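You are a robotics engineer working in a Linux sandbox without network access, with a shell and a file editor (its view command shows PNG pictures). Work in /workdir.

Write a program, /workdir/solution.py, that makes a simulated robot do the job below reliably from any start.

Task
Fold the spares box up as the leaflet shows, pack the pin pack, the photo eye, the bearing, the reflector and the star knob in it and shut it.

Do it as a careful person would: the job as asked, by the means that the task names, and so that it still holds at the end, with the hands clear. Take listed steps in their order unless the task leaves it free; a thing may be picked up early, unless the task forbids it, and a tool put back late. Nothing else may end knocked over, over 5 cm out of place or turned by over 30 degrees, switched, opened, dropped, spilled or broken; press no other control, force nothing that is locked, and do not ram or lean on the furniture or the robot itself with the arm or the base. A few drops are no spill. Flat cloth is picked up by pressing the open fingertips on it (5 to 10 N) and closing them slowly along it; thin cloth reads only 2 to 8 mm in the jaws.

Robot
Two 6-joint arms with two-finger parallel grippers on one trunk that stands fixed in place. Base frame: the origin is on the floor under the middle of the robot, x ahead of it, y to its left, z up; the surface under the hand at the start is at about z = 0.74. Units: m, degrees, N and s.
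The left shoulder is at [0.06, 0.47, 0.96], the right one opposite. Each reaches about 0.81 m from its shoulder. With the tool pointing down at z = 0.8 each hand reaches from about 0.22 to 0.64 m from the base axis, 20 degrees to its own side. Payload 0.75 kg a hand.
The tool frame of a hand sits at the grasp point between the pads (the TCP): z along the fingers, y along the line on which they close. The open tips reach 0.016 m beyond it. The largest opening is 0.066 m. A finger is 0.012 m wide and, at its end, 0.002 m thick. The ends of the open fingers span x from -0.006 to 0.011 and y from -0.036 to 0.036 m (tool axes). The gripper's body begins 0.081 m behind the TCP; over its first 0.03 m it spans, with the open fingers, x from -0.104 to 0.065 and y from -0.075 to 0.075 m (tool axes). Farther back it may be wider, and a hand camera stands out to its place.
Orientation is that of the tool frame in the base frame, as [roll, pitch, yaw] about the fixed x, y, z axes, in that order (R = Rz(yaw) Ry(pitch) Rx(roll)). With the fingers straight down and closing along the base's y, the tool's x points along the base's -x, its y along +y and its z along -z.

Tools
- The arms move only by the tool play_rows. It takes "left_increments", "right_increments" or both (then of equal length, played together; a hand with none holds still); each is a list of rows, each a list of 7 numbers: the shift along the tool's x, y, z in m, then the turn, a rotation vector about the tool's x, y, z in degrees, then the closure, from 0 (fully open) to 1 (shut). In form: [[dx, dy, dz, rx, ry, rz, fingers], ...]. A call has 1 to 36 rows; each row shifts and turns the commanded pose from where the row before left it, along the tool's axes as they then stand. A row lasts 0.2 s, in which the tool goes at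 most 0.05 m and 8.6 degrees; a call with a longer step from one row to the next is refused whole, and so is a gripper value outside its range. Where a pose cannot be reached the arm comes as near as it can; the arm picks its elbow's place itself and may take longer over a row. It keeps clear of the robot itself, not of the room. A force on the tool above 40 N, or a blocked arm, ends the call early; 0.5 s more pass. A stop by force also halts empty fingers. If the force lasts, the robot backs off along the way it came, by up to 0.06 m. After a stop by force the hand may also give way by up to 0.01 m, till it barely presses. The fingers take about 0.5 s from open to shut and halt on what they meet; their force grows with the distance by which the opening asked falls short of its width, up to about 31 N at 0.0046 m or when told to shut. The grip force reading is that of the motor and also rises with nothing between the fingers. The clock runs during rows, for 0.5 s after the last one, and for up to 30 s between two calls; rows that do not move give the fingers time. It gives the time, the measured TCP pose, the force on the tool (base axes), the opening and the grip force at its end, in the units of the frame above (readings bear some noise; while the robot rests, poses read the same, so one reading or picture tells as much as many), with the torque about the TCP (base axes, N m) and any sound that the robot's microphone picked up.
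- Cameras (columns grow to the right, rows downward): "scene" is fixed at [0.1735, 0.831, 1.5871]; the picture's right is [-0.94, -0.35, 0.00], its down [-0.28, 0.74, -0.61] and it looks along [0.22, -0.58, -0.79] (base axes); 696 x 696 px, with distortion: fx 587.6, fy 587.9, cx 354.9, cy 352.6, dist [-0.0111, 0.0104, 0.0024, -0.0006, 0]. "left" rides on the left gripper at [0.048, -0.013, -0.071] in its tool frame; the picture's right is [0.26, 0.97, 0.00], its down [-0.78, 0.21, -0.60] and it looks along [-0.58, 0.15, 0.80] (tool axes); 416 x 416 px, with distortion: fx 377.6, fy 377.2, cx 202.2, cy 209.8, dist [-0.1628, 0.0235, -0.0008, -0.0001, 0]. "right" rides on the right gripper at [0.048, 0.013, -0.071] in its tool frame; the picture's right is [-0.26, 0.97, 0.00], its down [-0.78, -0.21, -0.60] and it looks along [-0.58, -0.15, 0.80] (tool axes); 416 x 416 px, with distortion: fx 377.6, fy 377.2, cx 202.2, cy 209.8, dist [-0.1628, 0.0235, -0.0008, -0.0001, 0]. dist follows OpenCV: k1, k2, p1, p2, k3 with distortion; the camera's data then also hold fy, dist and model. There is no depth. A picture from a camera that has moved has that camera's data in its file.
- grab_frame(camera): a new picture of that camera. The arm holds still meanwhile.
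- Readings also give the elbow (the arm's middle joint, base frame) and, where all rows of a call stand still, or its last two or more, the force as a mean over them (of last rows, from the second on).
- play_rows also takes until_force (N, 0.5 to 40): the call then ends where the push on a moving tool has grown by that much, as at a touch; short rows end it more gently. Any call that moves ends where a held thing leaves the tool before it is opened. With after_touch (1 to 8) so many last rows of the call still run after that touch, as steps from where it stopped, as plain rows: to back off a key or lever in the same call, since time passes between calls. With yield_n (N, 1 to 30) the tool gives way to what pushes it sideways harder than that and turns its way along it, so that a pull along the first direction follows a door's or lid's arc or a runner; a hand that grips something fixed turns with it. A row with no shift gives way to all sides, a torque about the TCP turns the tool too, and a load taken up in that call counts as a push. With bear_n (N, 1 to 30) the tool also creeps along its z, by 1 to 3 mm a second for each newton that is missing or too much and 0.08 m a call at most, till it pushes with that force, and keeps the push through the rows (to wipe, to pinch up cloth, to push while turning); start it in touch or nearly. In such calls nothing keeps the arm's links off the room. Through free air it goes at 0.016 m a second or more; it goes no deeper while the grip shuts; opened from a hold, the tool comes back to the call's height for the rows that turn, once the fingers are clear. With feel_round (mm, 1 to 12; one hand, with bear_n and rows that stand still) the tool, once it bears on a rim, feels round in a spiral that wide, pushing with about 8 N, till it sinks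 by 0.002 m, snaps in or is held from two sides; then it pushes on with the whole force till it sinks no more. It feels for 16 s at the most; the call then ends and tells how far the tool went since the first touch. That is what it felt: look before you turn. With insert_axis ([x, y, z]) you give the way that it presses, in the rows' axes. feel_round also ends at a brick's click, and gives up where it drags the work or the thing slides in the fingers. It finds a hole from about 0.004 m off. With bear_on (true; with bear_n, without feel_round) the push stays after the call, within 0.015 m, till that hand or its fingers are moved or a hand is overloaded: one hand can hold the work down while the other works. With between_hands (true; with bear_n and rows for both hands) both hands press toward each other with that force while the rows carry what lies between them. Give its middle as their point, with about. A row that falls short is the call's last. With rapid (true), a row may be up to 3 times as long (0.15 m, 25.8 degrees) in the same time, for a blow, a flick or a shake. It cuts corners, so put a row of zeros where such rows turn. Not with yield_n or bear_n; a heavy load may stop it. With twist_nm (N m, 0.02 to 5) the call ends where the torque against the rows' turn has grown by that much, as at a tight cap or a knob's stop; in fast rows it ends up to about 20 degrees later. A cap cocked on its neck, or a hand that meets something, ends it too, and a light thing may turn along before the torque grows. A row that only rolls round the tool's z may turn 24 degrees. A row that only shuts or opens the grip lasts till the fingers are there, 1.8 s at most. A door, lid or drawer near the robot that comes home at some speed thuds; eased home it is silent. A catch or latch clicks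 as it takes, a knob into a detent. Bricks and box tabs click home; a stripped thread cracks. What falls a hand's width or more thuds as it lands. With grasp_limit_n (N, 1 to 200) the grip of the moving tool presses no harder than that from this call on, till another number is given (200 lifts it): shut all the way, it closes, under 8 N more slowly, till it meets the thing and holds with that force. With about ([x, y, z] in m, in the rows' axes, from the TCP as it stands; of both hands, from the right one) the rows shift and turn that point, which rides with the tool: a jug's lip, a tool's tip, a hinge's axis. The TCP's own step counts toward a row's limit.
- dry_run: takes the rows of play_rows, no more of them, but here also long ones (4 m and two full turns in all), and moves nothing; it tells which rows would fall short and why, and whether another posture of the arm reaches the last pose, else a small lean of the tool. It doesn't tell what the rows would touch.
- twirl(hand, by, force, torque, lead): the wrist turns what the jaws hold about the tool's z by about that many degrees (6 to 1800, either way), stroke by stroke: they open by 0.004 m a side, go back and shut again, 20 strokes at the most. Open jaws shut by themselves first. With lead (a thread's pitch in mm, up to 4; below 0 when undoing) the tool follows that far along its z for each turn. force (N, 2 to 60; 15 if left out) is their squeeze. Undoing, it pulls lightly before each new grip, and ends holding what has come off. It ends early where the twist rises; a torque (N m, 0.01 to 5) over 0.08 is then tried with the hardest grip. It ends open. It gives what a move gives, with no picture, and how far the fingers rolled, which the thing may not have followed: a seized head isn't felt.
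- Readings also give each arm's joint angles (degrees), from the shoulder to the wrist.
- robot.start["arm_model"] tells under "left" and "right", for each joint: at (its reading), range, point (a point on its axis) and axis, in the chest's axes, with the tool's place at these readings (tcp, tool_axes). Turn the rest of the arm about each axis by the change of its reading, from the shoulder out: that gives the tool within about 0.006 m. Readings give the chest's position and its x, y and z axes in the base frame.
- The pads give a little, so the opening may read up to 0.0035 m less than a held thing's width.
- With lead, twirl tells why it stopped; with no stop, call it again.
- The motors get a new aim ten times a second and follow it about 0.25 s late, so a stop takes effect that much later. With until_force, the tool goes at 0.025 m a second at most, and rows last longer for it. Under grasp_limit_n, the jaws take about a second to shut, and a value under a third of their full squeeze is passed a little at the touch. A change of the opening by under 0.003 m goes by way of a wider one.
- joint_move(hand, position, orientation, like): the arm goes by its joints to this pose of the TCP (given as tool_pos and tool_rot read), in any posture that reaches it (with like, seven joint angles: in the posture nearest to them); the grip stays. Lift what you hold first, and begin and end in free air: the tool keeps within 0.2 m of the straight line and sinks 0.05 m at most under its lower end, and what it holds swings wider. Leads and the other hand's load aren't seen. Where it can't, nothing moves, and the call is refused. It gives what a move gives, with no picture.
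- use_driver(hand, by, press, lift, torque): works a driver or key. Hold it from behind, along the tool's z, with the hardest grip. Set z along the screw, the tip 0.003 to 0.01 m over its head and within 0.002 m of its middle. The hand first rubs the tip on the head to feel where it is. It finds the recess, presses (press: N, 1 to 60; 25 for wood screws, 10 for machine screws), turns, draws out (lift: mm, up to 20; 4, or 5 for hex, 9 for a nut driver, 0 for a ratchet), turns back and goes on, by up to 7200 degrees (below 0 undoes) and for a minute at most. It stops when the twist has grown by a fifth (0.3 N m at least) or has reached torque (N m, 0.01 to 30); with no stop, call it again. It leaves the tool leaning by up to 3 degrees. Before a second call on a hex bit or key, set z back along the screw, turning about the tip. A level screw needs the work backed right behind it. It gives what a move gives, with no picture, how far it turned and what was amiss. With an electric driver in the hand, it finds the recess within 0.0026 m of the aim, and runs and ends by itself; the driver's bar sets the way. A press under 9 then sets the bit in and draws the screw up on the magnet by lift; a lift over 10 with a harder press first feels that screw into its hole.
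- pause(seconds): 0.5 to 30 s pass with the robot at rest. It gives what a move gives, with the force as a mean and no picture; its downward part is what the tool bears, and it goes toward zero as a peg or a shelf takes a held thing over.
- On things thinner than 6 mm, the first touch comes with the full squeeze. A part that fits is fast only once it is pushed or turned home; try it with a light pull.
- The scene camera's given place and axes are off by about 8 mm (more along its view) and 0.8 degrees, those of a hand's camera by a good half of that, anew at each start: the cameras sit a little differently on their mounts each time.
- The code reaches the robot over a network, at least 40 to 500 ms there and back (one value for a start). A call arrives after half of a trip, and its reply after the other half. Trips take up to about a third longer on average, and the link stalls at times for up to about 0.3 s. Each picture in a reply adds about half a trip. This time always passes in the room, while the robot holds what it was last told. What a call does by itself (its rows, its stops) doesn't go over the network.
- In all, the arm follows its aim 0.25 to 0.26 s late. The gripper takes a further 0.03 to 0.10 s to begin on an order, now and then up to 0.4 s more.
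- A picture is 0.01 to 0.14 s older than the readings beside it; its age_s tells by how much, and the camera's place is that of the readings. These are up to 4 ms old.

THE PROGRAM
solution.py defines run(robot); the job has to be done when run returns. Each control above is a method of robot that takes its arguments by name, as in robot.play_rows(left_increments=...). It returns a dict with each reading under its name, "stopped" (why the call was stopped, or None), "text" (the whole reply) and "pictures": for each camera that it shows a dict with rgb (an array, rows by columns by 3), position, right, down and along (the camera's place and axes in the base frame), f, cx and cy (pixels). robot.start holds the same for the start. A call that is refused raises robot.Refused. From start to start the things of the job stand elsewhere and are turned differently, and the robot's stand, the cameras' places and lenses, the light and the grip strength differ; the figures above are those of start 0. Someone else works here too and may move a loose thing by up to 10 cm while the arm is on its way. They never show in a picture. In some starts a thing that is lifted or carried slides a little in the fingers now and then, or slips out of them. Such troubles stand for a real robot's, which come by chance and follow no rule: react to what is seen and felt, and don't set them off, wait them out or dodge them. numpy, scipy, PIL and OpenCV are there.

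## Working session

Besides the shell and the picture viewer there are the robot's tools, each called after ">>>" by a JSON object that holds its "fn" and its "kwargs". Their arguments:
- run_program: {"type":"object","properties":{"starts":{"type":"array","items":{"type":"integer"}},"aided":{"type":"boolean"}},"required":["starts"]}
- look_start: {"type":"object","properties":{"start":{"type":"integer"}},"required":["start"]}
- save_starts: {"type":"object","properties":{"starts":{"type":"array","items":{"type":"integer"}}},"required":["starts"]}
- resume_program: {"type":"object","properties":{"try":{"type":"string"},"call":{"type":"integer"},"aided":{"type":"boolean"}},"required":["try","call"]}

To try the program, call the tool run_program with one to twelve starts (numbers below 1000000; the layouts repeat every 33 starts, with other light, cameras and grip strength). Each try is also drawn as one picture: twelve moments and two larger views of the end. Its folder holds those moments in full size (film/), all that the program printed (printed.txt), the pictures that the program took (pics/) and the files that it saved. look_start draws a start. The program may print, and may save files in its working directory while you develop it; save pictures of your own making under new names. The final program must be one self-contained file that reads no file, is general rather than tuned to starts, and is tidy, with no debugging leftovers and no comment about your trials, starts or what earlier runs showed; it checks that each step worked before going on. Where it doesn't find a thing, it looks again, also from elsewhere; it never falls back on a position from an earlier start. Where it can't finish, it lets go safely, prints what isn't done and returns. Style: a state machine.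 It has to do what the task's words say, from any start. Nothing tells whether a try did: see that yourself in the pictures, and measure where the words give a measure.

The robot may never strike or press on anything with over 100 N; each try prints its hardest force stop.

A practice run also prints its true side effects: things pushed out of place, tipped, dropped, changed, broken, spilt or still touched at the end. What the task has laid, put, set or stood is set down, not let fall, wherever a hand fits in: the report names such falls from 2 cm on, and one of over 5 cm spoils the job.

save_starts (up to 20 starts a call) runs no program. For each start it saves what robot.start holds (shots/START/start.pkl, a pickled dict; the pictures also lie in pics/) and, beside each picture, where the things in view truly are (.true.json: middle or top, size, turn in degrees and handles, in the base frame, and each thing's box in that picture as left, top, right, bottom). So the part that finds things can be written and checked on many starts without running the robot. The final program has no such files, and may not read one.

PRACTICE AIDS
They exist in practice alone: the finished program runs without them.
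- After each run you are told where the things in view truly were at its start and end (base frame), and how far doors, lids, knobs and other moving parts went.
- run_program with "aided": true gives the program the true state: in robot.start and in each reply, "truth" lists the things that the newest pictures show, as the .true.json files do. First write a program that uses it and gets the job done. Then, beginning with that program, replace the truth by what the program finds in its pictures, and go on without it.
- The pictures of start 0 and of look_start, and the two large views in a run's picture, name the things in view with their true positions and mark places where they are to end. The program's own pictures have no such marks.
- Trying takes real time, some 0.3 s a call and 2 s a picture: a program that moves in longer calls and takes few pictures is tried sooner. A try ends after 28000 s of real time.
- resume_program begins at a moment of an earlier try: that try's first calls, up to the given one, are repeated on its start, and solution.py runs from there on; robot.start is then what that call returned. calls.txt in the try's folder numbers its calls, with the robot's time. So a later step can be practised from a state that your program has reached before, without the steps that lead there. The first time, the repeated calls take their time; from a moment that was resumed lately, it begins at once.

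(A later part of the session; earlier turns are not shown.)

```bash
cd /workdir; cat lib/k_folder.py
```

```text
# ---------------------------------------------------------------- the folds

PIN_FORCE = 20.0
FRESH_STANCE = 9.0
EAR_START, EAR_PEAK = -10, 164
ROLLED_IN = {'front': 89, 'top': 80, 'inner': 99}


def profile(box, tip, lean, gap, finger=1, push=None, pitch=0):
    """A waypoint in the box's middle plane: the rear (1) or front (-1) fingertip at (y, z), the tips leaning to the rear."""
    middle = np.array(tip) - finger * gap / 2 * vec(cos(lean), sin(lean))
    return to(box.at(0, *middle), box.R @ tool(0, lean, 90) @ rot(pitch * Y), gap, None if push is None else box.R @ vec(0, *push))


def on_outside(name, distance, off=0, **fold):
    """(y, z) in the box's axes of a point on the outer face of the lid or its flap, at a distance from their crease."""
    return Box(np.zeros(3), np.eye(3), fold).on(name, 0, PANELS[name][1][1] + distance, -CARD / 2 - off)[1:]


class Folder(Handler):
    """The strokes that fold the box."""

    def __init__(self, robot):
        super().__init__(robot)
        self.lifted = set()

    # ---- flaps that lie on the table

    def plan_crease(self, hand, name, box):
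        """The best way to work a crease on a box standing so, with its margin."""
        cloud, plans = self.obstacles(box=False), []
        for along, pitch in product((0, -30, 30) if 'side' in name else (0,), (0,) if name == 'inner' else (0, 10, -10, 20, -20)):
            crease = Crease(box, hand, name, along, pitch, name in self.lifted)
            inside = crease.stance(42)
            poses = [crease.inner(-inside, z, -2, WIDEST) for z in (3, 75)] + [crease.inner(-35, 3, roll, 50) for roll in (14, 28, 42)]
            support = self.table.margin(crease.point(WIDEST - inside, 0)) - 3
            plans.append((min(support, self.ease(hand, poses, cloud)) - abs(pitch) / 20 - abs(along) / 60, crease))
        return max(plans, key=lambda plan: plan[0])

    def work(self, crease, peak=135):
        """Works a crease once more, and looks how far it then stays folded."""
        hand, arm = crease.hand, self.arm[crease.hand]
        p, R = crease.inner(-crease.stance(42), 75, 0, WIDEST)[:2]
        if np.linalg.norm(arm.p - p) > 40 or np.linalg.norm(rotvec(arm.R.T @ R)) > 20:
            self.rest(OTHER[hand])
            self.travel(hand, p, R, WIDEST)
            self.look(hand, shift=4)
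            crease.follow(self.box)
        flatten = peak >= 135 and crease.fold > (58 if 'side' in crease.name else 48)
        inside = crease.stance(crease.length + 4 if flatten else 42 if crease.fold else FRESH_STANCE)
        span = WIDEST if crease.fold else inside + crease.length + 3.5
        roll = 0 if flatten else -1 if crease.fold else -112 / span
        self.move(**{hand: [crease.inner(-inside, crease.length * sin(min(crease.fold, 90)) + 12, roll, span)]}, free=True)
        self.look(hand)
        crease.follow(self.box)
        self.move(**{hand: [crease.inner(-inside, 6, roll, span)]})
        self.move(**{hand: [crease.inner(-inside, CARD, roll, span), to(push=-PIN_FORCE * Z)]}, stride=4)
        pinned, fold = self.inner_finger(crease), crease.fold
        try:
            if flatten:
                self.flatten(crease, inside)
            else:
                self.doubt(crease.name, *((10, 0) if not fold else (42, 28, 56, fold, 70) if fold < 31 else
                                          (0.53 * peak, 0.42 * peak, 0.64 * peak, fold)))
                self.stroke(crease, inside, self.ground_outer_finger(crease, inside, roll, span), peak)
        except Stopped:
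            pass
        self.belief.expect_box(self.box.p + 0.7 * (self.inner_finger(crease) - pinned) * heading(crease.heading))
        self.unpin(crease)
        self.look(hand, 'scene', shift=9)
        if fold and self.box.fold[crease.name] < 20:
            self.lifted.discard(crease.name)

    def inner_finger(self, crease):
        arm = self.arm[crease.hand]
        p, R = arm.pose
        return (p - crease.origin) @ heading(crease.heading) - arm.opening / 2 * abs(R[:, 1] @ heading(crease.heading))

    def ground_outer_finger(self, crease, inside, roll, span):
        """Rolls the pinned hand till its torque tells that the outer fingertip just clears the table."""
        def tipping():
            return self.arm[crease.hand].torque @ heading(crease.heading + 90)
        while not crease.fold and tipping() > 0.1 and roll > -6:
            roll -= 0.7
            self.move(**{crease.hand: [crease.inner(-inside, CARD, roll, span)]})
        while tipping() < 0.12 and roll < 2:
            roll += 0.4
            self.move(**{crease.hand: [crease.inner(-inside, CARD, roll, span)]})
        return roll

    def stroke(self, crease, inside, roll, peak):
        """The outer finger takes the flap by its edge and lifts it as the hand rolls about the inner finger."""
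        hand, fold = crease.hand, crease.fold
        fresh = not fold
        end = roll + (42 if crease.name == 'inner' else 27) * crease.length / (crease.length + inside) if fresh else 42
        rolls = np.linspace(roll, end, 6 if fresh and crease.name != 'inner' else 9)[1:]
        width, grip = crease.contact(inside, fold, roll)[0], 12.5 if fresh else 11
        if fold < 31:
            gap = crease.contact(inside, crease.rolling(inside, fold, roll, rolls)[-1], end)[0] - 10
            self.move(**{hand: [crease.inner(-inside, CARD, roll, width, gap), to(), to()]}, grip=grip)
            inside += np.clip(self.arm[hand].opening + 1.5 - width, -3, 3)
            path = [crease.inner(-inside, CARD, r, crease.contact(inside, f, r)[0] - 1.5, gap, crease.force(min(3, (r + 3) / 4), PIN_FORCE))
                    for f, r in zip(crease.rolling(inside, fold, roll, rolls), rolls)]
        else:
            widths = [crease.contact(inside, np.interp(r, [roll, end], [fold + 10, peak]), r)[0] for r in rolls]
            path = [crease.inner(-inside, CARD, roll, width - 2, width - 6), to(), to()]
            path += [crease.inner(-inside, CARD, r, w, w - 2, crease.force(3, PIN_FORCE)) for w, r in zip(widths, rolls)]
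        self.move(**{hand: path}, turn=4.6 if fresh else 2.7, grip=grip)
        if fresh:
            self.wait(3)
            if self.arm[hand].squeeze > 2:
                self.lifted.add(crease.name)

    def flatten(self, crease, inside):
        """Bends a flap that already stands right over towards its parent, and keeps it so for a moment.

        A side cannot go as far as a wing, as its ears then meet the walls and splay, both alike.
        """
        def way(fold, roll, push):
            return crease.inner(-inside, CARD, roll, min(WIDEST, crease.contact(inside, fold, roll)[0]), None, push)
        start, side = min(crease.fold, 95), 'side' in crease.name
        self.doubt(crease.name, *((87, 97, 76) if side else (98, 85, 110)), crease.fold)
        if side:
            self.doubt(('front ear' + crease.name[-1], 'back ear' + crease.name[-1]), (-14, -14), (-32, -32), (0, 0))
        path = [way(f, np.interp(f, [start, 115, 150, 172], [0, 40, 40, 15]), crease.force(np.interp(f, [start, 100, 135, 160], [0, 4, 4, 0]), PIN_FORCE))
                for f in np.linspace(start, 161 if side else 172, 15)]
        self.move(**{crease.hand: path}, turn=3, grip=25)
        self.wait(8 if side else 4)
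        self.move(**{crease.hand: [way(f, r, -PIN_FORCE * Z) for f, r in ((140, 28), (110, 20), (85, 5))]})

    def unpin(self, crease):
        """Rolls the hand upright about the inner finger as the jaws open, and lifts it."""
        arm = self.arm[crease.hand]
        u, width = self.inner_finger(crease), arm.opening
        roll = np.degrees(np.arcsin(arm.R[:, 2] @ heading(crease.heading)))
        push = -min(0.45 * PIN_FORCE, np.linalg.norm(arm.push)) * Z
        self.move(**{crease.hand: [crease.inner(u, CARD, roll, width, arm.gap, push)]})
        arm.gap = width
        path = [crease.inner(u, CARD, roll * (1 - t), width + (WIDEST - width) * t)
                for t in np.linspace(0, 1, max(3, int((WIDEST - width) / 6)))[1:]]
        self.move(**{crease.hand: path + [to(), to(push=0), crease.inner(u, 75, 0, WIDEST)]}, turn=5, free=True)

    # ---- ears and walls

    def ear_grip(self, name, pitches, fold, side=None, above=0):
        """The pose that pinches a front ear. While it turns, its side is tilted out, which lifts its tip over the grooves."""
        sign, wall = 1 if name.endswith('+') else -1, 'side' + name[-1]
        p = self.box.but({wall: side or 83, name: fold}).on(name, sign * (106.5 + above), -112)
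        axes = self.box.but({wall: side or 89, name: max(fold, EAR_START)}).frames()[name][0] @ np.c_[-sign * Y, Z, -sign * X]
        return p, axes @ rot(np.interp(fold, [70, 165], pitches) * Y)

    def plan_ear(self, name):
        """The hand's pitch at the start and the end of a front ear's turn, with the margin that this leaves."""
        cloud = self.obstacles('right', box=False)

        def margin(pitches):
            poses = [self.ear_grip(name, pitches, fold) for fold in np.linspace(EAR_START, EAR_PEAK, 12)]
            poses += [self.ear_grip(name, pitches, fold, 89, above) for fold, above in ((EAR_START, 45), (self.box.fold[name], 0), (100, 45))]
            return self.ease('right', poses, cloud, 10)
        return max(((margin(pitches) - np.abs(pitches).sum() / 20, pitches) for pitches in ((0, 0), (0, 10), (10, 10), (-10, -10), (-10, 10))))

    def turn_ear(self, name, pitches, seconds):
        """Pinches a front ear, turns it right over about its crease, keeps it so for some seconds and leads it back."""
        def lying(fold, above):
            return self.ear_grip(name, pitches, fold, self.box.fold['side' + name[-1]], above)
        self.travel('right', *lying(max(self.box.fold[name], EAR_START), 45), WIDEST)
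        self.doubt(name, *(self.box.fold[name] + vec(0, -18, -36, 18)))
        self.look('right', shift=2)
        start = max(self.box.fold[name], EAR_START)
        self.doubt(name, self.box.fold[name], -36, -18, 0)
        self.move(right=[to(*lying(self.box.fold[name], 32), 44), to(*lying(self.box.fold[name], 0))], stride=10, free=True)
        self.move(right=[to(*lying(start, 0), 0), to(), to()], grip=200)
        if not 0.7 < self.arm['right'].opening < 6:
            raise Trouble('the ear is not in the fingers')
        self.doubt(name, 82, 65, 97, 45, start)
        self.move(right=[to(*self.ear_grip(name, pitches, fold)) for fold in np.linspace(start, EAR_PEAK, 23)], turn=8)
        self.wait(seconds)
        self.move(right=[to(*self.ear_grip(name, pitches, fold)) for fold in np.linspace(EAR_PEAK, 100, 9)]
                  + [to(gap=30), to(), to(), to(*self.ear_grip(name, pitches, 100, 89, 45))], turn=8, stride=12, free=True)
        self.look_at_front()

    def look_at_front(self, **options):
        self.travel('right', *self.aimed('right', self.box.at(0, -85, 30), 225, self.box.yaw + 55, 55), WIDEST)
        self.look('right', 'scene', **options)

    def ear_sweep(self, name, fold, outer=95, off=0):
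        """The waypoint with one finger on a back ear's outer face, or so far off it, and the other outside its side.

        Close to the robot's body the gripper leans away from it.
        """
        x, y = 89.5 - 37 * sin(fold) + (10 + off) * cos(fold), 76 + 37 * cos(fold) + (10 + off) * sin(fold)
        outer = max(outer, x)
        p = self.box.at((1 if name.endswith('+') else -1) * (x + outer) / 2, y, 24)
        return to(p, rot(np.clip((BODY_FRONT + 90 - p[0]) / 1.7, 0, 14) * Y) @ self.box.R @ tool(-90, 25, -90), outer - x)

    def sweep(self, name):
        """Sweeps a back ear round with one finger while the other backs up the side, and then squeezes it against the side."""
        sign = 1 if name.endswith('+') else -1
        p, R = self.ear_sweep(name, min(self.box.fold[name], 85))[:2]
        self.travel('left', p + 55 * Z, R, WIDEST)
        self.doubt(name, *(self.box.fold[name] + vec(0, -18, 18)))
        self.look('left', shift=2)
        start = min(self.box.fold[name], 85)
        p, R, gap, _ = self.ear_sweep(name, start, off=7 if start > 20 else 13)
        self.move(left=[to(p + 45 * Z, R, gap), to(), to(), to(p)], stride=10, free=True, grip=200)
        if self.arm['left'].pose[0][2] > p[2] + 6:
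            self.doubt(name, start, start - 20, start + 20)
            raise Trouble('the fingers came down on the ear')
        self.doubt(name, 98, 82, 112, 60, start)
        path = [self.ear_sweep(name, fold, np.interp(fold, [110, 150], [95, 91])) for fold in np.linspace(start, 150, 16)]
        self.move(left=path + [to(self.box.at(sign * 85.5, 41, 24), gap=0), to(), to()], stride=8)
        self.wait(4)
        self.move(left=[to(gap=22), to(), to()])
        overlook = self.aimed('left', self.box.at(sign * 50, 85, 25), 190, self.box.yaw - 90, 55)
        self.move(left=[to(self.arm['left'].p + 48 * Z), to(*overlook, WIDEST)], stride=15, free=True)
        self.look('left', 'scene')

    def roll(self):
        """The right hand scoops the front wall up and rolls the inner wall over and in; it ends astride both."""
        arm = self.arm['right']
        from_flat = ((104, 1, 36), (90, 1, 36), (85, 7, 36), (80, 14, 38), (77, 25, 40), (77, 37, 40), (77, 50, 37), (77, 63, 32), (77, 76, 26), (77, 88, 20))
        from_half_way = ((104, 5, 42), (42, 16, 42), (38, 40, 42), (38, 65, 40), (38, 86, 35), (58, 86, 22))
        arc = from_flat if self.box.fold['front'] < 22 else from_half_way

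        def scoop():
            return [profile(self.box, (-79 - r * cos(a), CARD / 2 + r * sin(a)), lean, 0) for r, a, lean in arc]

        def astride(y, z, lean, outer, push=(0, 0)):
            return profile(self.box, (y, z), lean, (y - outer) / cos(lean), push=push)
        self.travel('right', scoop()[0][0] + 60 * Z, scoop()[0][1], WIDEST)
        self.look('right', shift=2)
        self.move(right=[to(gap=0), to(), to(scoop()[0][0] + 10 * Z), scoop()[0]], stride=10, free=True, grip=200)
        self.doubt(tuple(ROLLED_IN), tuple(ROLLED_IN.values()), (50, 50, 47), (51, 31, 69), (50, 20, 40), (42, 5, 20), (22, 4, 15), (3, 2, 12))
        self.move(right=scoop()[1:], stride=8, turn=4, grip=200)
        if self.arm['left'].pose[0][2] > CARD + 6:
            raise Trouble('the box tips up instead of the front wall')
        for stage in ([(-90, 60, 20, -90), (-78, 58, 20, -78, (5, 0)), (-67, 55, 20, -94, (6, -7)), (-64, 48, 15, -94, (2, -12))],
                      [(-61, 42, 10, -88, (0, -11))], [(-54, 34, 5, -88, (0, -7)), (-47, 25, 0, -87, (0, -5))],
                      [(-47, 14, 0, -85, (0, -2)), (-50, 7, 0, -83)]):
            self.move(right=[astride(*way) for way in stage], stride=4, turn=4)
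            if stage[-1][1] == 42 and arm.pose[0][2] + arm.opening / 2 * sin(10) > 46:
                raise Trouble('the inner wall does not go down')
        self.move(right=[astride(-57, 6, 0, -82), astride(-62, 7, 0, -81)], stride=4)

    def straddle_front(self):
        """Sets the right hand's fingers astride the front wall that stands rolled in."""
        self.travel('right', self.box.at(0, -72, 85), self.box.R @ tool(0), WIDEST)
        self.look('right', shift=2)
        self.doubt(tuple(ROLLED_IN), tuple(ROLLED_IN.values()), (50, 50, 47))
        self.move(right=[to(self.box.at(0, -72, 60), gap=40), to(self.box.at(0, -72, 7))], stride=8)

    def press_home(self):
        """Pinches the front and inner walls together at their foot, lifts them till the tabs pass the base, and presses these in."""
        self.move(right=[to(gap=0), to(), to()], grip=200)
        for force in (6, 12, 18):
            self.move(right=[to(self.box.at(0, -74, 8), push=force * Z), to(), to()])
            if self.arm['right'].opening < 10:
                break
        for force in (12, 22, 28, 33):
            if self.clicks < 2:
                self.move(right=[to(push=-force * Z), to(), to()])
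        self.move(right=[to(push=0), to(gap=40), to(), to(), to(self.box.at(0, -74, 85), gap=WIDEST)], stride=15, free=True)
        if self.clicks >= 2:
            self.lock_front()
        self.look_at_front()

    def lock_front(self):
        """With its tabs home, the front wall holds itself, the sides and the front ears at known angles."""
        self.unsure, self.worked = {}, {}
        self.belief.locked = {**ROLLED_IN, **dict.fromkeys(('side-', 'side+', 'front ear-', 'front ear+'), 90)}
        self.belief.loosen_folds(0)

    def lift_lid(self):
        """The left hand pinches the flap and lifts the lid by it, so that a finger can get under the lid afterwards."""
        def way(angle, out=22):
            box, flap = self.box, max(self.box.fold['flap'], 42)
            return to(box.but({'back': 0.65 * angle, 'lid': 0.35 * angle, 'flap': flap}).on('flap', 0, 272.5 + out),
                      box.R @ tool(0, 90 - angle - flap, -90))
        self.travel('left', *way(0, 72)[:2], 44)
        self.look('left')
        self.move(left=[to(*way(0, 60)[:2], 34), way(0)], stride=10, free=True)
        self.move(left=[to(gap=0), to(), to()], grip=200)
        if not 0.7 < self.arm['left'].opening < 6:
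            raise Trouble('the flap is not in the fingers')
        path = [way(a) for a in (*np.linspace(0, 55, 10), 44, 33, 22)] + [to(gap=34), to(), to(), way(22, 75), to(gap=WIDEST)]
        self.doubt(('back', 'lid'), (13, 0), (25, 0), (0, 0), (37, 2), (10, 12), (0, 15))
        self.move(left=path, stride=15, free=True)
        self.look('left', 'scene')

    def push_up(self):
        """The left hand slides under the lid and pushes the back wall upright for a moment."""
        box, start = self.box, max(20, self.box.fold['back'] + self.box.fold['lid'] - 10)
        path = [profile(box, on_outside('lid', np.interp(t, [30, 90], [120, 50]), np.interp(t, [20, 65], [22, 0]),
                                        back=0.85 * t, lid=0.15 * t), -50, 0) for t in np.linspace(start, 107, 12)]
        self.travel('left', box.at(0, 315, 50), path[0][1], 0)
        self.move(left=[to(box.at(0, 305, 10)), to(box.at(0, 255, 12))], stride=12, free=True)
        self.doubt(('back', 'lid'), (44, 3), (56, 3), (30, 3), (15, 2), (40, 18), (25, 25))
        self.move(left=path, stride=15)
        self.wait(5)
        self.move(left=path[:1:-1] + [to(path[2][0] + box.R @ vec(0, 110, 10))], free=True)
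        self.rest('left')
        self.look('scene', 'right')

    def lean_lid(self):
        """With the right hand as a stop before the box, the left one leans the lid over and stays astride its crease."""
        box = self.box

        def way(t):
            back = min(0.85 * t, 90)
            tip = on_outside('lid', np.interp(t, [40, 95], [120, 57]), np.interp(t, [20, 65], [22, 0]), back=back, lid=t - back)
            return profile(self.box, tip, -np.interp(t, [105, 140], [50, 42]), np.interp(t, [80, 110], [0, 64]), -1,
                           np.interp(t, [60, 105], [0, 6]) * vec(-sin(t), cos(t)))
        self.rest('left')
        self.travel('right', box.at(0, -105, 90), box.R @ tool(0, 40, 90), WIDEST)
        self.look('right', 'scene', shift=4)
        self.move(right=[to(gap=0), to()] + [profile(self.box, (y, 36), 40, 0) for y in (-95, -82)], stride=10, free=True, grip=200)
        self.travel('left', way(35)[0] + box.R @ vec(0, 85, 0), way(35)[1], 0)
        self.doubt(('back', 'lid'), (90, 52), (90, 38), (90, 66), (103, 25), (75, 45), (55, 25), (45, 5))
        self.move(left=[way(t) for t in np.linspace(35, 142, 16)], stride=15)
        self.insist('left', 1.5, 12, 2)

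    def tuck(self):
        """The right hand takes lid and flap between its fingers, bends the flap under and leads it in behind the front wall."""
        def astride(front, rear, push=None):
            span = np.subtract(rear, front)
            return profile(self.box, front, bearing(span), np.linalg.norm(span), -1, push, -15)

        def way(lid, flap, push=None, off=0):
            front = on_outside('flap', 27, off, back=90, lid=lid, flap=flap)
            return astride(front, on_outside('lid', np.clip(50 - front[0], 112, 136), off, back=90, lid=lid), push)

        def low(y, z, lid, push=None):
            return astride((y, z), on_outside('lid', 112, back=90, lid=lid), push)
        over = way(56, self.box.fold['flap'])
        self.move(right=[to(self.box.at(0, -125, 45)), to(self.box.at(0, -125, 175), over[1], 50), to(over[0] + 55 * Z)], free=True)
        self.look('right', 'scene', enough=0.35)
        flap = self.box.fold['flap']
        self.doubt(('back', 'lid', 'flap'), (88, 93, 86), (88, 75, 70), (90, 60, 55), (90, 55, 25), (85, 60, 0), (70, 50, 55), (50, 45, 55), (45, 30, 50))
        self.move(right=[way(56, flap, off=10)] + [way(lid, flap, (0, -2)) for lid in (56, 62, 68)], stride=8)
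        self.insist('right', 1.5, 6, 1)
        self.move(left=[to(push=-1.5 * self.box.R[:, 1]), to()])
        self.move(right=[way(68, flap + t * (112 - flap), (4 * t, -3)) for t in np.linspace(0, 1, 8)], stride=5)
        self.insist('right', 2, 9, 1)
        self.move(right=[way(73, 108), low(-64.5, 55, 77.5), low(-67, 55, 80)], stride=4)
        self.move(right=[low(-78, 56, 84, (0, -4)), to(), to()], stride=4)
        self.move(right=[low(-90, 52, 91, (0, -8)), to(), to()], stride=4)
        self.wait(10)
        self.move(right=[to(push=0), to(self.arm['right'].p + 70 * Z)], stride=10, free=True)
        self.move(left=[to(push=0), to(self.arm['left'].p + self.box.R @ vec(0, 50, 50))], stride=10, free=True)
```

```bash
cd /workdir; cat lib/l_job.py
```

```text
# ---------------------------------------------------------------- the job, as a state machine

MOST_TROUBLES = 24
READY_TO_PACK = {**dict.fromkeys(CREASES, 90), 'back': 43, 'lid': 2, 'flap': 45}


class Job(Folder):
    """Each state looks at what is still to do, does one step of it, checks that step and names the next state."""

    # What each state is for, and how often it may come up.
    STATES = {
        'survey': ('finding the box and the parts', 4),
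        'calibrate': ('matching the hands to the cameras', 6),
        'make_room': ('moving the parts out of the way', 20),
        'fold_sides': ('folding up the sides', 45),
        'clear_stand': ('making room for the folded box', 12),
        'fold_front_ears': ('folding in the front ears', 20),
        'lift_front': ('lifting the front wall', 18),
        'roll_front': ('rolling the front wall in', 9),
        'fold_back_ears': ('folding in the back ears', 12),
        'crease_lid': ('creasing the wings and the flap', 50),
        'raise_back': ('raising the back wall', 10),
        'pack': ('packing the parts', 28),
        'shut': ('shutting the lid', 6),
    }

    def __init__(self, robot):
        super().__init__(robot)
        self.state, self.visits, self.troubles, self.shaken = 'survey', Counter(), 0, False
        self.calibrated, self.origin = set(), None

    def run(self):
        while self.state:
            self.visits[self.state] += not self.shaken
            if self.visits[self.state] > self.STATES[self.state][1] or self.troubles > MOST_TROUBLES:
                return self.give_up()
            self.step()
        print('The box is folded, packed and shut.')

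    def step(self):
        try:
            if self.shaken:
                self.recover()
            else:
                before, self.state, self.stuck = self.state, getattr(self, self.state)(), 0
                if self.state != before:
                    self.worked = {}
        except (Trouble, self.robot.Refused) as trouble:
            print(f'Trouble while {self.STATES[self.state][0]}: {trouble}')
            self.troubles, self.stuck, self.shaken = self.troubles + 1, self.stuck + 1, True

    def recover(self):
        """Frees the hands, looks for what has slipped from them, and takes stock."""
        for hand, part in [(hand, self.free_hand(hand)) for hand in ('right', 'left')]:
            if part:
                self.seek(part, hand)
        self.rest('right', 'left')
        if self.box_found:
            self.take_stock()
        self.shaken = False

    def give_up(self):
        states = list(self.STATES)
        print('Not done: ' + ', '.join(self.STATES[state][0] for state in states[states.index(self.state):]) + '.')
        for action, hand in product((self.free_hand, self.rest), ('right', 'left')):
            try:
                action(hand)
            except (Trouble, self.robot.Refused) as trouble:
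                print(f'Trouble while letting go: {trouble}')

    def take_stock(self):
        """With the arms at rest: finds the box and the parts anew, and the table's edges while the blank is untouched."""
        view = self.picture('scene')
        self.find_box(view)
        if not self.visits['make_room']:
            self.table = Table(view)
        self.find_parts(view)

    # ---- where the box is worked on

    def stand(self, fold=None):
        """The box squared up before the robot, where both arms reach it and its wings lie on the table."""
        x = max(self.table.near + 134, 388)
        return Box(vec(x, 2 - 0.85 * (x - 388), 0), np.eye(3), {**self.box.fold, **(fold or {})})

    def sweep_of(self, *boxes):
        """The outline of the table that the box covers on its way through these places."""
        return hull_of(np.concatenate([np.r_[box_cloud(box), [box.at(0, -195 if box.fold['front'] < 60 else -100)]] for box in boxes]))

    def shift_one(self, parts, *boxes):
        """Moves one of the parts out of the box's way to its stand through these places, if need be from hand to hand.

        Tells whether there was a way.
        """
        way, later = self.sweep_of(self.box, *boxes, self.stand({'side-': 85, 'side+': 85})), self.stand(READY_TO_PACK)
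        return any(self.shift(part, way, later, 'right', 'right') or self.shift(part, way, later, 'left', 'left')
                   or all(grip.hand == 'left' for grip in self.grips(part))
                   and self.shift(part, self.sweep_of(self.box), self.box, 'left', 'right') for part in parts)

    def must_shift(self, parts, *boxes):
        """If the parts stay out of reach time and again, the box gives way to them first."""
        if self.stuck > 2 and max(self.box.fold['side-'], self.box.fold['side+']) > 60 and not self.grips(parts[0]):
            self.back_off(parts[0])
        if not self.shift_one(parts, *boxes):
            raise Trouble(f'there is no way to move the {parts[0].name}')

    def clear_way(self, *boxes):
        """Moves one part that lies in the box's way through these places, if any does; tells whether one did."""
        self.hunt_parts()
        way = self.sweep_of(self.box, *boxes)
        in_the_way = [part for part in self.parts if not part.packed and outside(way, part.points()).min() < 14]
        if in_the_way:
            self.must_shift(in_the_way, *boxes)
        return bool(in_the_way)

    def bring(self, goal):
        for hand in HANDS:
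            self.let_go(hand)
        if self.clear_way(goal):
            return
        if max(self.box.fold['side-'], self.box.fold['side+']) > 60:
            self.carry(goal)
        else:
            self.drag(goal.p)

    def in_place(self, nearer=34):
        """Tells whether the box is at its stand, or at most so much nearer; if not, takes a step to bring it there."""
        x, y, _ = self.box.p - self.stand().p
        if -nearer < x < 20 and abs(y) < 25 and abs(self.box.yaw) < 6:
            return True
        self.bring(self.stand())
        return False

    # ---- the states

    def survey(self):
        self.rest(*HANDS)
        self.take_stock()
        return 'calibrate'

    def calibrate(self):
        """Each hand camera sees the blank from three postures, which tells how far that arm's readings are off."""
        hand = next(hand for hand in HANDS if hand not in self.calibrated)
        self.rest(OTHER[hand])
        target = min((self.box.at(0, y) for y in (-70, 200)), key=lambda p: p[1] if hand == 'right' else 0)
        options, used = self.viewpoints(hand, target, (230, 300, 380, 460, 540)), []
        for _ in range(min(5, len(options))):
            choice = max(options, key=lambda o: -o[0] / 4 + (min(np.linalg.norm(o[2] - wrist) for wrist in used) if used
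                                                            else -abs(o[2][0]) - abs(o[2][2])))
            options = [option for option in options if option is not choice]
            self.travel(hand, *choice[1], WIDEST)
            if self.sight_box(hand):
                used.append(choice[2])
            if len(used) == 3:
                break
        else:
            raise Trouble(f'the {hand} camera does not see the box well')
        self.calibrated.add(hand)
        if len(self.calibrated) < len(HANDS):
            return 'calibrate'
        self.rest(hand)
        self.take_stock()
        return 'make_room'

    def make_room(self):
        """Working the sides draws the blank to and fro, so it needs some room."""
        shifted = [Box(self.box.at(x, 0), self.box.R) for x in (-30, 20)]
        return 'make_room' if self.clear_way(*shifted) else 'fold_sides'

    def fold_sides(self):
        """The nearer side comes first, as working the farther one draws the blank towards the table's edge."""
        least = 85 if self.visits['fold_sides'] < 24 else 80
        sides = sorted((name for name in ('side-', 'side+') if self.box.fold[name] < least), key=lambda name: self.box.on(name, *PANELS[name][1])[0])
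        if not sides:
            return 'clear_stand'
        for name in sorted(sides, key=lambda name: name not in self.lifted and self.box.fold[name] < 30):
            margin, crease = self.plan_crease('left', name, self.box)
            if margin > (0 if crease.fold else 2):
                self.work(crease)
                return 'fold_sides'
        turning = max(self.box.fold['side-'], self.box.fold['side+']) > 60
        places = [Box(vec(max(self.table.near + 150, 388), y, 0), np.eye(3) if turning else self.box.R, self.box.fold)
                  for y in sorted(range(20, 381, 60), key=lambda y: abs(y - self.box.p[1]))]
        self.bring(max(places, key=lambda box: min(8, max(self.plan_crease('left', name, box)[0] for name in sides))))
        return 'fold_sides'

    def clear_stand(self):
        """Parts that the folded box would hem in are moved while the hands can still get at them."""
        self.hunt_parts()
        later = self.stand(READY_TO_PACK)
        hemmed = [part for part in self.parts if all(grip.merit < 3 for grip in self.grips(part, later))]
        if self.visits['clear_stand'] < 9 and self.stuck < 2 and self.shift_one(hemmed):
            return 'clear_stand'
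        return 'fold_front_ears'

    def fold_front_ears(self):
        """They are left short of square, so that they spring against the front wall and stay clear of the inner wall."""
        ears = [name for name in ('front ear-', 'front ear+') if self.box.fold[name] < 72]
        if not ears:
            self.let_go('left')
            return 'lift_front'
        if self.in_place():
            self.hold('left', 70, 35, 20)
            margin, pitches = self.plan_ear(ears[0])
            if margin > 0:
                self.turn_ear(ears[0], pitches, 1.5 if self.box.fold[ears[0]] < 55 else 5)
            else:
                self.bring(self.stand())
        return 'fold_front_ears'

    def lift_front(self):
        """The inner wall is lifted a little, so that a finger can get under it."""
        if 'inner' in self.lifted or sum(self.box.fold[name] for name in ROLLED_IN) > 9:
            return 'roll_front'
        if self.in_place():
            self.work(self.plan_crease('right', 'inner', self.box)[1])
        return 'lift_front'

    def roll_front(self):
        """The wall is locked once both tabs have clicked, or once it has stood several pressings."""
        standing = self.box.fold['front'] > 75
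        if standing and (self.clicks >= 2 or self.visits['roll_front'] > 5):
            self.lock_front()
            self.let_go('left')
            return 'fold_back_ears'
        if self.in_place():
            self.hold('left', 5, 43, 21)
            if standing:
                self.straddle_front()
            else:
                self.roll()
            self.press_home()
        return 'roll_front'

    def fold_back_ears(self):
        ears = [name for name in ('back ear-', 'back ear+') if self.box.fold[name] < 88]
        if not ears:
            self.let_go('right')
            return 'crease_lid'
        if self.in_place(9):
            self.hold('right', -8, 30, 18)
            self.sweep(ears[0])
        return 'fold_back_ears'

    def crease_lid(self):
        """The wings are bent well past square to clear the sides; the flap stays springy, as its spring holds the lid shut."""
        names = [name for name, least in (('wing-', 90), ('wing+', 90), ('flap', 43)) if self.box.fold[name] < least]
        if not names:
            return 'raise_back'
        margin, crease = self.plan_crease('left', names[0], self.box)
        if margin > 0:
            self.work(crease, 95 if names[0] == 'flap' else 135)
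        else:
            self.bring(self.stand())
        return 'crease_lid'

    def raise_back(self):
        fold = self.box.fold
        if fold['back'] > 32:
            self.let_go('right')
            return 'pack'
        if self.in_place():
            self.hold('right', -8, 30, 18)
            if fold['back'] + 0.77 * fold['lid'] < 8:
                self.lift_lid()
            else:
                self.push_up()
        return 'raise_back'

    def askew(self, part):
        """Tells whether a packed part lies where the wings, the flap, the back ears or the parts still to come need room."""
        x, y, _ = self.box.local(part.points()).T
        crowding = any(np.abs(part.packed[0][:2] - part.berth) > (8, 14)) and not all(other.packed for other in self.parts)
        return crowding or np.abs(x).max() > 73 or y.min() < -64 or y.max() > 68

    def pack(self):
        """Parts that lie askew in the box are set right first, as long as that goes well."""
        self.hunt_parts()
        loose = [part for part in self.parts if not part.packed]
        askew = [part for part in self.parts if part.packed and self.askew(part) and self.visits['pack'] < 16 and self.stuck < 2]
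        if (askew or loose) and not self.in_place():
            return 'pack'
        for part in askew + loose:
            if plan := self.packing_plan(part):
                self.stow(part, *plan)
                return 'pack'
        if loose:
            self.must_shift(loose)
        return 'pack' if loose else 'shut'

    def shut(self):
        """The lid is shut if it lies level some time after the hands have left it."""
        if self.box.fold['lid'] + self.box.fold['back'] < 175:
            if not self.in_place():
                return 'shut'
            self.lean_lid()
            self.tuck()
        self.rest('left')
        self.wait(8)
        self.look_at_front(shift=6, enough=0.4)
        if self.box.fold['lid'] + self.box.fold['back'] < 175:
            return 'shut'
        self.rest(*HANDS)
        return None


def run(robot):
    Job(robot).run()
```

```bash
cd /workdir; cat lib/i_bench.py lib/e_arm.py
```

```text
# ---------------------------------------------------------------- knowing where things are, and getting about among them

AMPLE = 12.0


class Bench(Rig):
    """The robot at its table: it keeps track of the box and the parts, and moves the hands clear of them."""

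    def __init__(self, robot):
        super().__init__(robot)
        view = self.belief.adopt(View('scene', robot.start['pictures']['scene']))
        self.table, self.parts, self.box_found = Table(view), spare_parts(), False
        self.home = {hand: self.rest_pose(hand, view.p) for hand in HANDS}
        self.unsure, self.worked, self.stuck = {}, {}, 0
        self.belief.expect_box(vec(400, 250, 0), 0)

    @property
    def box(self):
        return self.belief.box

    # ---- getting about

    @staticmethod
    def rest_pose(hand, eye):
        """A pose beside the shoulder in which the arm hides least of the table from the scene camera."""
        spots = Raster((230, -350), (650, 650), 50).points.reshape(-1, 3)
        sight = spots[:, None] + (eye - spots)[:, None] * np.arange(100, 620, 25)[:, None] / eye[2]

        def cost(pose):
            joints, _, p, _ = chain(hand, inverse(hand, *pose))
            near = [distance_to_line(sight, a, b) < radius for a, b, radius in
                    ((joints[1], joints[2], 50), (joints[2], joints[3], 45), (joints[3], p, 95))]
            return np.any(near, 0).any(1).sum() + np.linalg.norm(p - vec(400, 100, 0)) / 100
        ways = [-MIRROR[hand] * a for a in range(-90, 136, 15)]
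        return min(((SHOULDER[hand] + 260 * heading(a) + 5 * Z, tool(a)) for a in ways), key=cost)

    def obstacles(self, hand=None, box=None, without=None):
        """Points on all that a hand must keep clear of; with a hand named, on the other arm too.

        The box counts as it stands, unless another one is given in its stead or False leaves it out.
        """
        clouds = [self.table.leaflet] + ([self.arm[OTHER[hand]].cloud()] if hand else [vec(2000, 0, 0)[None]])
        clouds += [part.points() for part in self.parts if part.p is not None and part is not without]
        if box is not False and self.box_found:
            cloud = box_cloud(box or self.box)
            clouds.append(cloud[cloud[:, 2] > 8])
        return np.concatenate(clouds)

    def ease(self, hand, poses, cloud, gap=WIDEST, load=None):
        """The least margin, in degrees of joint travel or millimetres of clearance, of some poses; at most AMPLE."""
        least = min([AMPLE] + [room(hand, *pose[:2]) for pose in poses])
        if least < 0:
            return least - AMPLE
        blocks = hand_blocks(gap) if load is None else np.r_[hand_blocks(gap), [load.block]]
        return min([least] + [min(stoop(hand, *pose[:2]), clearance(hand, *pose[:2], blocks, cloud)) for pose in poses])

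    def travel(self, hand, p, R, gap=None, height=80.0):
        """Through free air: up, across by the joints and down again, as low as the things in the way allow."""
        arm, cloud, routes = self.arm[hand], self.obstacles(hand), []
        for rise, draw in product((0, 30, 70, 130), (0, 120)):
            ends = [raised(hand, at, axes, height + rise) for at, axes in ((arm.p, arm.R), (p, R))]
            if min(room(hand, *end) for end in ends) < 0:
                continue
            first, last = (inverse(hand, *end) for end in ends)
            route = []
            for t in np.linspace(0, 1, int(np.abs(last - first).max() / 7) + 2):
                at, axes = forward(hand, first + (last - first) * t)
                at = at + draw * sin(180 * t) * unit((SHOULDER[hand] - at) * (1, 1, 0))
                route.append(raised(hand, at, axes, min(ends[0][0][2], ends[1][0][2])))
            spare = [clearance(hand, *pose, hand_blocks(max(arm.gap, gap or 0)) if arm.load is None else
                               np.r_[hand_blocks(arm.opening), [arm.load.block]], cloud)
                     if room(hand, *pose) > 0 else -100 for pose in route]
            routes.append((min(spare), route))
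            if min(spare) > 8:
                break
        if not routes:
            raise Trouble(f'the {hand} hand has no way to {p.round()}')
        route = max(routes, key=lambda r: r[0])[1]
        self.move(**{hand: [to(*route[0]), to(gap=gap, push=0)] + [to(*pose) for pose in route[1:]] + [to(p, R)]},
                  stride=40, turn=8, free=True)

    def rest(self, *hands):
        for hand in hands:
            if np.linalg.norm(self.arm[hand].p - self.home[hand][0]) > 30:
                self.travel(hand, *self.home[hand], WIDEST, 120)

    def withdraw(self, hand):
        """Stops pushing, loosens the grip and draws the fingers back and up."""
        arm = self.arm[hand]
        if arm.p[2] > 190:
            return
        gap = min(WIDEST, arm.opening + 12) if arm.opening > 1 else 0
        self.move(**{hand: [to(push=0), to(gap=gap), to(), to()]})
        p = arm.p - 35 * arm.R[:, 2]
        self.move(**{hand: [to(p), to(*raised(hand, p, arm.R, p[2] + 45))]}, stride=15, free=True)

    # ---- looking

    def doubt(self, names, *outcomes):
        """Notes that one crease or a tuple of them is being worked: the next look tries these outcomes, the likeliest first."""
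        self.unsure[names] = [dict(zip(np.atleast_1d(names).tolist(), np.atleast_1d(angles))) for angles in outcomes]
        for name, angle in self.unsure[names][0].items():
            self.belief.expect_fold(name, angle, 7)
            angles = [outcome[name] for outcome in self.unsure[names]]
            self.worked[name] = np.arange(min(angles) - 15, max(angles) + 21, 5)

    def best_fit(self, prior, views, widest=40):
        """Fits the box; tries the other outcomes for the creases in doubt, and other angles for a lately worked one that is amiss."""
        def retry(folds):
            trial = prior.copy()
            for crease, angle in {**{crease: best.box.fold[crease] for crease in unsure}, **folds}.items():
                trial.expect_fold(crease, angle, 7)
            return trial.fit(views, widest)
        best, unsure = prior.copy().fit(views, widest), {name for outcomes in self.unsure.values() for name in outcomes[0]}
        for outcomes in self.unsure.values():
            for outcome in outcomes[1:]:
                if (trial := retry(outcome)).merit > best.merit + 3:
                    best = trial
        for name in sorted(self.worked, key=CREASES.index):
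            panel, doubted = NAMES.index(name), name in unsure
            if best.agreement() > 0.45 and (best.agreement(name) < 0.6 if doubted else best.missed[panel] > max(8, best.matched[panel])):
                trial = retry({name: best.scan(views, name, self.worked[name])})
                if trial.merit > best.merit + 8 and (doubted or trial.matched[panel] > max(8, 1.5 * trial.missed[panel])):
                    best = trial
                    unsure.add(name)
        return best

    def believe(self, belief, views):
        self.belief, self.unsure = belief, {}
        for view in views:
            belief.place(view)
        for part in self.parts:
            if part.packed:
                part.p, part.yaw = self.box.at(*part.packed[0]), self.box.yaw + part.packed[1]

    def look(self, *cameras, shift=2.5, enough=0.5):
        """Fits the box to new pictures, and gives the first of them."""
        views = [self.picture(camera) for camera in cameras]
        self.belief.expect_box(shift=shift, turn=shift / 2.5)
        self.belief.loosen_folds(1.0)
        best = self.best_fit(self.belief, views)
        if best.agreement() < enough and 'scene' not in cameras:
            views.append(self.picture('scene'))
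            best = self.best_fit(self.belief, views)
        if best.agreement() < enough:
            raise Trouble('the box is not as it was')
        self.believe(best, views)
        return views[0]

    def find_box(self, view):
        """Looks for the box in a scene picture, where it was and then all over."""
        trials = []
        for box in [self.box] * self.box_found + search_box(view, self.box, range(-180, 180, 4))[:3]:
            trial = self.belief.copy()
            trial.expect_box(box.p, box.yaw, 60, 5)
            trial.loosen_folds(2.0)
            trials.append(self.best_fit(trial, [view], 14))
            if trials[-1].agreement() > 0.65:
                break
        best = max(trials, key=lambda belief: belief.merit, default=None)
        if best is None or best.agreement() < 0.45:
            raise Trouble('the box is not to be seen')
        self.believe(best, [view])
        self.box_found = True

    def sight_box(self, hand):
        """Fits the box to a hand's picture, however far off that hand's readings may be; tells whether that worked."""
        view, trial = self.picture(hand), self.belief.copy()
        for box in search_box(view, trial.box, trial.box.yaw + np.arange(-9, 10, 3))[:1]:
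            trial.take_in(view, box)
        if trial.fit([view], 20).agreement() < 0.65 or trial.matched.sum() < 60:
            return False
        self.believe(trial, [view])
        self.arm[hand].settle()
        return True

    def viewpoints(self, hand, target, distances):
        """Free poses from which the hand camera sees a spot: distance, pose and wrist angles."""
        cloud, azimuth, found = self.obstacles(hand), bearing(target - SHOULDER[hand]), []
        for distance, swing, elevation, spin in product(distances, (0, -30, 30, -60, 60), (60, 45, 33), (0, -40, 40, -80, 80)):
            p, R = self.aimed(hand, target, distance, azimuth + swing, elevation, spin)
            if 240 < p[0] < 540 and p[2] > 85 and -R[2, 2] > cos(40) and self.ease(hand, [(p, R)], cloud) > 10:
                wrist = inverse(hand, p, R)[3:]
                if abs(wrist[2]) < 100:
                    found.append((distance, (p, R), wrist))
        return found

    # ---- finding the parts

    def note(self, part, p, yaw):
        """Notes where a part lies, and whether that is in the box."""
        local = self.box.local(p) * (1, 1, 0) + CARD * Z
        part.packed = (local, yaw - self.box.yaw) if self.box.fold['back'] > 25 and np.abs(local).max() < 78 else None
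        part.p, part.yaw = self.box.at(*local) if part.packed else p * (1, 1, 0), yaw

    def spot(self, part, view, reach, leniency=0.0):
        """Looks for a part near where it was, beside the others; tells whether it is there. One that has fallen may look odd."""
        def vacant(points):
            return np.all([outside(hull_of(other.points()), points) > 4 for other in self.parts if other.p is not None and other is not part], 0)
        likeness, p, yaw = part.find(view, part.p, reach, vacant)
        if likeness < part.enough - max(leniency, 0.2 * part.fallen):
            return False
        self.note(part, p, yaw)
        return True

    def find_parts(self, view):
        """Looks all over the table in a picture for the parts that are neither packed nor out of its sight."""
        def in_sight(points):
            uv = view.project(points)
            return view.inside(uv, 8) & (sample(covered, uv) < 0.5)

        def allowed(points):
            leaflet = np.interp(points[..., 1], *self.table.front.T[1::-1], left=1e3, right=1e3) if len(self.table.front) else 1e3
            return (self.table.margin(points) > 0) & (points[..., 0] < np.minimum(leaflet, 760)) & in_sight(points)
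        covered = np.maximum(cv2.dilate(view.arms, disc(8)), silhouette(self.box, view))
        for part in self.parts:
            if part.packed or (part.p is not None and (not in_sight(part.points()).all() or self.spot(part, view, 20))):
                continue
            likeness, p, yaw = part.find(view, vec(450, 80, 0), 560, allowed)
            if likeness > part.enough + (0 if part.p is None else 0.1):
                self.note(part, p, yaw)

    def seek(self, part, hand):
        """Looks for a part from farther off, all round where it was. One set into the box that shows nowhere else is still there."""
        for _, pose, _ in sorted(self.viewpoints(hand, part.p, (260, 330)), key=lambda option: -option[1][0][2])[:4:3]:
            self.travel(hand, *pose, WIDEST)
            if self.spot(part, self.picture(hand), 130):
                return
        if not part.packed:
            part.p = None
            raise Trouble(f'the {part.name} is not where it was')

    def hunt_parts(self):
        """Looks over the table with both hand cameras, and lastly on the box, till every part has been seen."""
        for hand, x, y in (('right', 420, -200), ('right', 420, 0), ('left', 480, 200), ('right', 580, -150), ('left', 420, 450)):
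            if all(part.p is not None for part in self.parts):
                return
            self.rest(OTHER[hand])
            options = self.viewpoints(hand, vec(x, y, 0), (330, 400))
            if options:
                self.travel(hand, *max(options, key=lambda o: o[1][0][2])[1], WIDEST)
                self.find_parts(self.picture(hand))
        for part in self.parts:
            if part.p is None:
                part.p = self.box.p
                self.seek(part, 'left')


# ---------------------------------------------------------------- moving the arms

LEAST_CHANGE = 3.3
JOINT_GIVE = vec(0.73, 0.22, 0.25, 1.05, 0.7, 4.0)  # degrees for each newton metre


class Trouble(Exception):
    """A step cannot be done as planned."""


class Stopped(Trouble):
    """The robot ended a move early."""


def trailing(q, way):
    """How far each joint's aim must lead for the joint to rest at q after moving the given way (-1 to 1)."""
    upper, fore = sin(q[1] + BEND), sin(q[1] + q[2])
    high = vec(0.3, -0.3 - 0.3 * upper, 0.05, 0.25, 0.2, 0.3)
    low = vec(-0.28, -0.39 - 1.25 * upper - 0.79 * fore, -0.85, -0.05, -0.05, -0.25)
    return (high + low) / 2 + way * (high - low) / 2


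def to(p=None, R=None, gap=None, push=None):
    """A waypoint: place and axes of the fingertips, gap between them, force to exert. None keeps what was before."""
    return p, R, gap, None if push is None else np.zeros(3) + push


def raised(hand, p, R, height):
    """The pose lifted to at least a height, and drawn in as far as the arm's length then asks."""
    p = vec(p[0], p[1], max(p[2], height))
    for _ in range(10):
        if room(hand, p, R) < 0.5:
            p = p + 5 * unit((SHOULDER[hand] - p) * (1, 1, 0))
    return p, R


class Arm:
    """Turns true fingertip poses into rows, allowing for the joints' offsets, friction and give."""

    def __init__(self, rig, hand):
        self.rig, self.hand = rig, hand
        self.way, self.push, self.load = np.zeros(6), np.zeros(3), None
        self.gap = self.order = min(self.opening, WIDEST)
        self.settle()

    @property
    def joints(self):
        return inverse(self.hand, *read_pose(self.rig.readings, self.hand))

    @property
    def pose(self):
        return forward(self.hand, self.joints + self.rig.belief.offsets(self.hand))

    @property
    def opening(self):
        return self.rig.readings[self.hand + '_opening'] * 1000

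    @property
    def laden(self):
        return self.load is not None and self.opening > 8

    @property
    def squeeze(self):
        return self.rig.readings[self.hand + '_finger_force']

    @property
    def torque(self):
        return np.array(self.rig.readings[self.hand + '_wrist_torque'])

    def solids(self):
        """The corners of blocks that hold the whole arm as it stands."""
        joints, _, p, R = chain(self.hand, self.joints + self.rig.belief.offsets(self.hand))
        cube = (2 * CORNERS - 1) * 0.8 * LINK_RADIUS
        links = [np.r_[start + cube, end + cube] for start, end in zip(joints[1:3], joints[2:4])]
        return links + list(block_corners(hand_blocks(self.opening), p, R))

    def fingers(self):
        """The corners of solids that hold the two fingers."""
        p, R = self.pose
        half = self.opening / 2
        corners = np.array([(x, y, z) for z, low, high in ((1, half, half + 5), (-30, half, half + 22), (-62, 0.5 * half, half + 30))
                            for y in (low, high) for x in (-9, 10)])
        return [p + corners * (1, side, 1) @ R.T for side in (-1, 1)]

    def cloud(self):
        """Points all over the hand and the forearm."""
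        joints, _, p, R = chain(self.hand, self.joints + self.rig.belief.offsets(self.hand))
        hand = [np.stack(np.meshgrid(*[np.linspace(a, b, int((b - a) / 25) + 2) for a, b in block.T]), -1).reshape(-1, 3)
                for block in hand_blocks(self.opening)]
        forearm = np.linspace(joints[2], joints[3], 10)[:, None] + LINK_RADIUS * np.r_[np.eye(3), -np.eye(3)]
        return np.r_[p + np.concatenate(hand) @ R.T, forearm.reshape(-1, 3)]

    def settle(self):
        """In free air: takes the arm's aim to be the one that leaves it where it now rests."""
        self.goal = self.joints
        self.aim = forward(self.hand, self.goal + trailing(self.goal, self.way))
        self.p, self.R = self.pose

    def halt(self):
        """After a stop the robot holds the arm where it stands, and pushes no more."""
        self.way, self.push = np.zeros(6), np.zeros(3)
        self.settle()
        if self.squeeze < 3:
            self.gap = self.order = min(self.opening, WIDEST)

    def solve(self, p, R):
        if room(self.hand, p, R) < 0:
            raise Trouble(f'the {self.hand} hand cannot reach {p.round()}')
        return inverse(self.hand, p, R) - self.rig.belief.offsets(self.hand)

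    def steps(self, waypoints, stride, turn):
        p, R, gap, push = self.p, self.R, self.gap, self.push
        steps = []
        for waypoint in waypoints:
            p1, R1, gap1, push1 = (old if new is None else new for old, new in zip((p, R, gap, push), waypoint))
            swing = rotvec(R.T @ R1)
            need = max(np.linalg.norm(p1 - p) / stride, np.linalg.norm(swing) / turn, np.linalg.norm(push1 - push) / 4)
            count = max(1, int(np.ceil(need - 1e-6)))
            steps += [(p + (p1 - p) * t, R @ rot(swing * t), gap + (gap1 - gap) * t, push + (push1 - push) * t)
                      for t in np.arange(1, count + 1) / count]
            p, R, gap, push = p1, R1, gap1, push1
        return steps

    def orders(self, gaps):
        """The gripper's orders for a run of gaps: it answers a small change by opening first, so changes are pooled."""
        orders = [gaps[-1]]
        for gap in gaps[-2::-1]:
            orders.append(gap if abs(gap - orders[-1]) > LEAST_CHANGE else orders[-1])
        return [self.order if abs(order - self.order) <= LEAST_CHANGE else order for order in orders[::-1]]

    def row(self, step, order):
        q = self.solve(*step[:2])
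        load = np.degrees(jacobian(self.hand, q)[0]).T @ step[3] / 1000
        loaded = min(1, np.linalg.norm(step[3]) / 8)
        self.way = np.clip(self.way + (q - self.goal) / 0.08, -1, 1)
        way = (1 - loaded) * self.way + loaded * 0.6 * np.clip(load / 2, -1, 1)
        p, R = forward(self.hand, q + JOINT_GIVE * load + trailing(q, way))
        p0, R0 = self.aim
        shift = (p - TIP_BEYOND_TCP * R[:, 2] - p0 + TIP_BEYOND_TCP * R0[:, 2]) @ R0
        turn = rotvec(R0.T @ R)
        shift, turn = shift * min(1, 49.5 / (np.linalg.norm(shift) + 1e-9)), turn * min(1, 8.5 / (np.linalg.norm(turn) + 1e-9))
        R = R0 @ rot(turn)
        self.goal, self.aim = q, (p0 + R0 @ shift + TIP_BEYOND_TCP * (R - R0)[:, 2], R)
        self.p, self.R, self.gap, self.push = step
        self.order = order
        return [float(v) for v in (*shift / 1000, *turn, np.clip(1 - order / WIDEST, 0, 1))]


class Rig:
    """The robot: both arms, the cameras and the belief that ties them to the box."""

    def __init__(self, robot):
        self.robot, self.readings, self.clicks = robot, robot.start, 0
        self.belief = Belief(robot.start)
        self.arm = {hand: Arm(self, hand) for hand in HANDS}

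    def move(self, stride=25.0, turn=6.0, free=False, grip=None, holding=False, **moves):
        """Leads the named hands through their waypoints together, with the grip's force limited to grip from then on.

        Card that slips from the fingers stops the robot; the move then goes on, unless a hand has lost what it is to hold.
        """
        options = {} if grip is None else {'grasp_limit_n': grip}
        paths = {hand: self.arm[hand].steps(waypoints, stride, turn) for hand, waypoints in moves.items()}
        length, done, slips = max(map(len, paths.values())), 0, 0
        for hand, path in paths.items():
            path += [path[-1]] * (length - len(path))
            for step in path:
                self.arm[hand].solve(*step[:2])
            paths[hand] = list(zip(path, self.arm[hand].orders([step[2] for step in path])))
        while done < length:
            rows = {hand + '_increments': [self.arm[hand].row(*step) for step in path[done:done + 36]] for hand, path in paths.items()}
            self.readings = self.robot.play_rows(**rows, **options)
            self.clicks += self.readings['text'].count('click')
            reason = self.readings['stopped'] or ('a pose was out of reach' if 'out of reach' in self.readings['text'] else '')
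            if not reason:
                done += 36
                continue
            for hand in HANDS:
                if hand in paths or hand + ' hand' in reason:
                    self.arm[hand].halt()
            slipped = re.search(r'row (\d+).*left the tool', reason)
            loaded = [self.arm[hand] for hand in paths if self.arm[hand].load]
            if holding or not slipped or slips > 2 or not all(arm.laden for arm in loaded):
                raise Stopped(reason)
            for arm in loaded:
                arm.load.fallen = True
            done, slips = done + int(slipped[1]) - 1, slips + 1
        if free:
            for hand in paths:
                self.arm[hand].settle()

    def wait(self, seconds):
        self.readings = self.robot.pause(seconds=seconds)

    def insist(self, hand, tolerance=1.0, most=25.0, tries=3):
        """Pushes harder or softer till a loaded hand stands where it was sent; gives the way still missing."""
        arm = self.arm[hand]
        for _ in range(tries):
            miss = arm.p - arm.pose[0]
            if np.linalg.norm(miss) < tolerance:
                break
            J = jacobian(hand, arm.goal)[0]
            push = arm.push + np.linalg.solve(J * JOINT_GIVE @ np.degrees(J).T / 1000, miss)
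            self.move(**{hand: [to(push=push * min(1, most / np.linalg.norm(push))), to()]})
        return arm.p - arm.pose[0]

    def aimed(self, hand, target, distance, azimuth, elevation, spin=0):
        """The fingertips' pose at which the hand camera looks at a target, along a heading and downwards."""
        along = cos(elevation) * heading(azimuth) - sin(elevation) * Z
        right = heading(azimuth + 90)
        at, axes = self.belief.seat[hand]
        R = rot(spin * along) @ np.c_[right, np.cross(along, right), along] @ axes.T
        return target - distance * along - R @ at, R

    def picture(self, camera):
        view = self.belief.adopt(View(camera, self.robot.grab_frame(camera=camera)['pictures'][camera]))
        if camera in HANDS and self.arm[camera].opening > WIDEST - 0.6:
            self.belief.fit_fingertips(view)
        return self.mask(view)

    def mask(self, view):
        """Marks what the arms hide in a scene picture, or the fingers in a hand's picture."""
        scene = view.camera == 'scene'
        for solid in self.arm['left'].solids() + self.arm['right'].solids() if scene else self.arm[view.camera].fingers():
            cv2.fillConvexPoly(view.arms, cv2.convexHull(view.project(solid).round().astype(np.int32)), 1)
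        if scene:
            view.hidden = np.maximum(view.hidden, view.arms)
        return view
```

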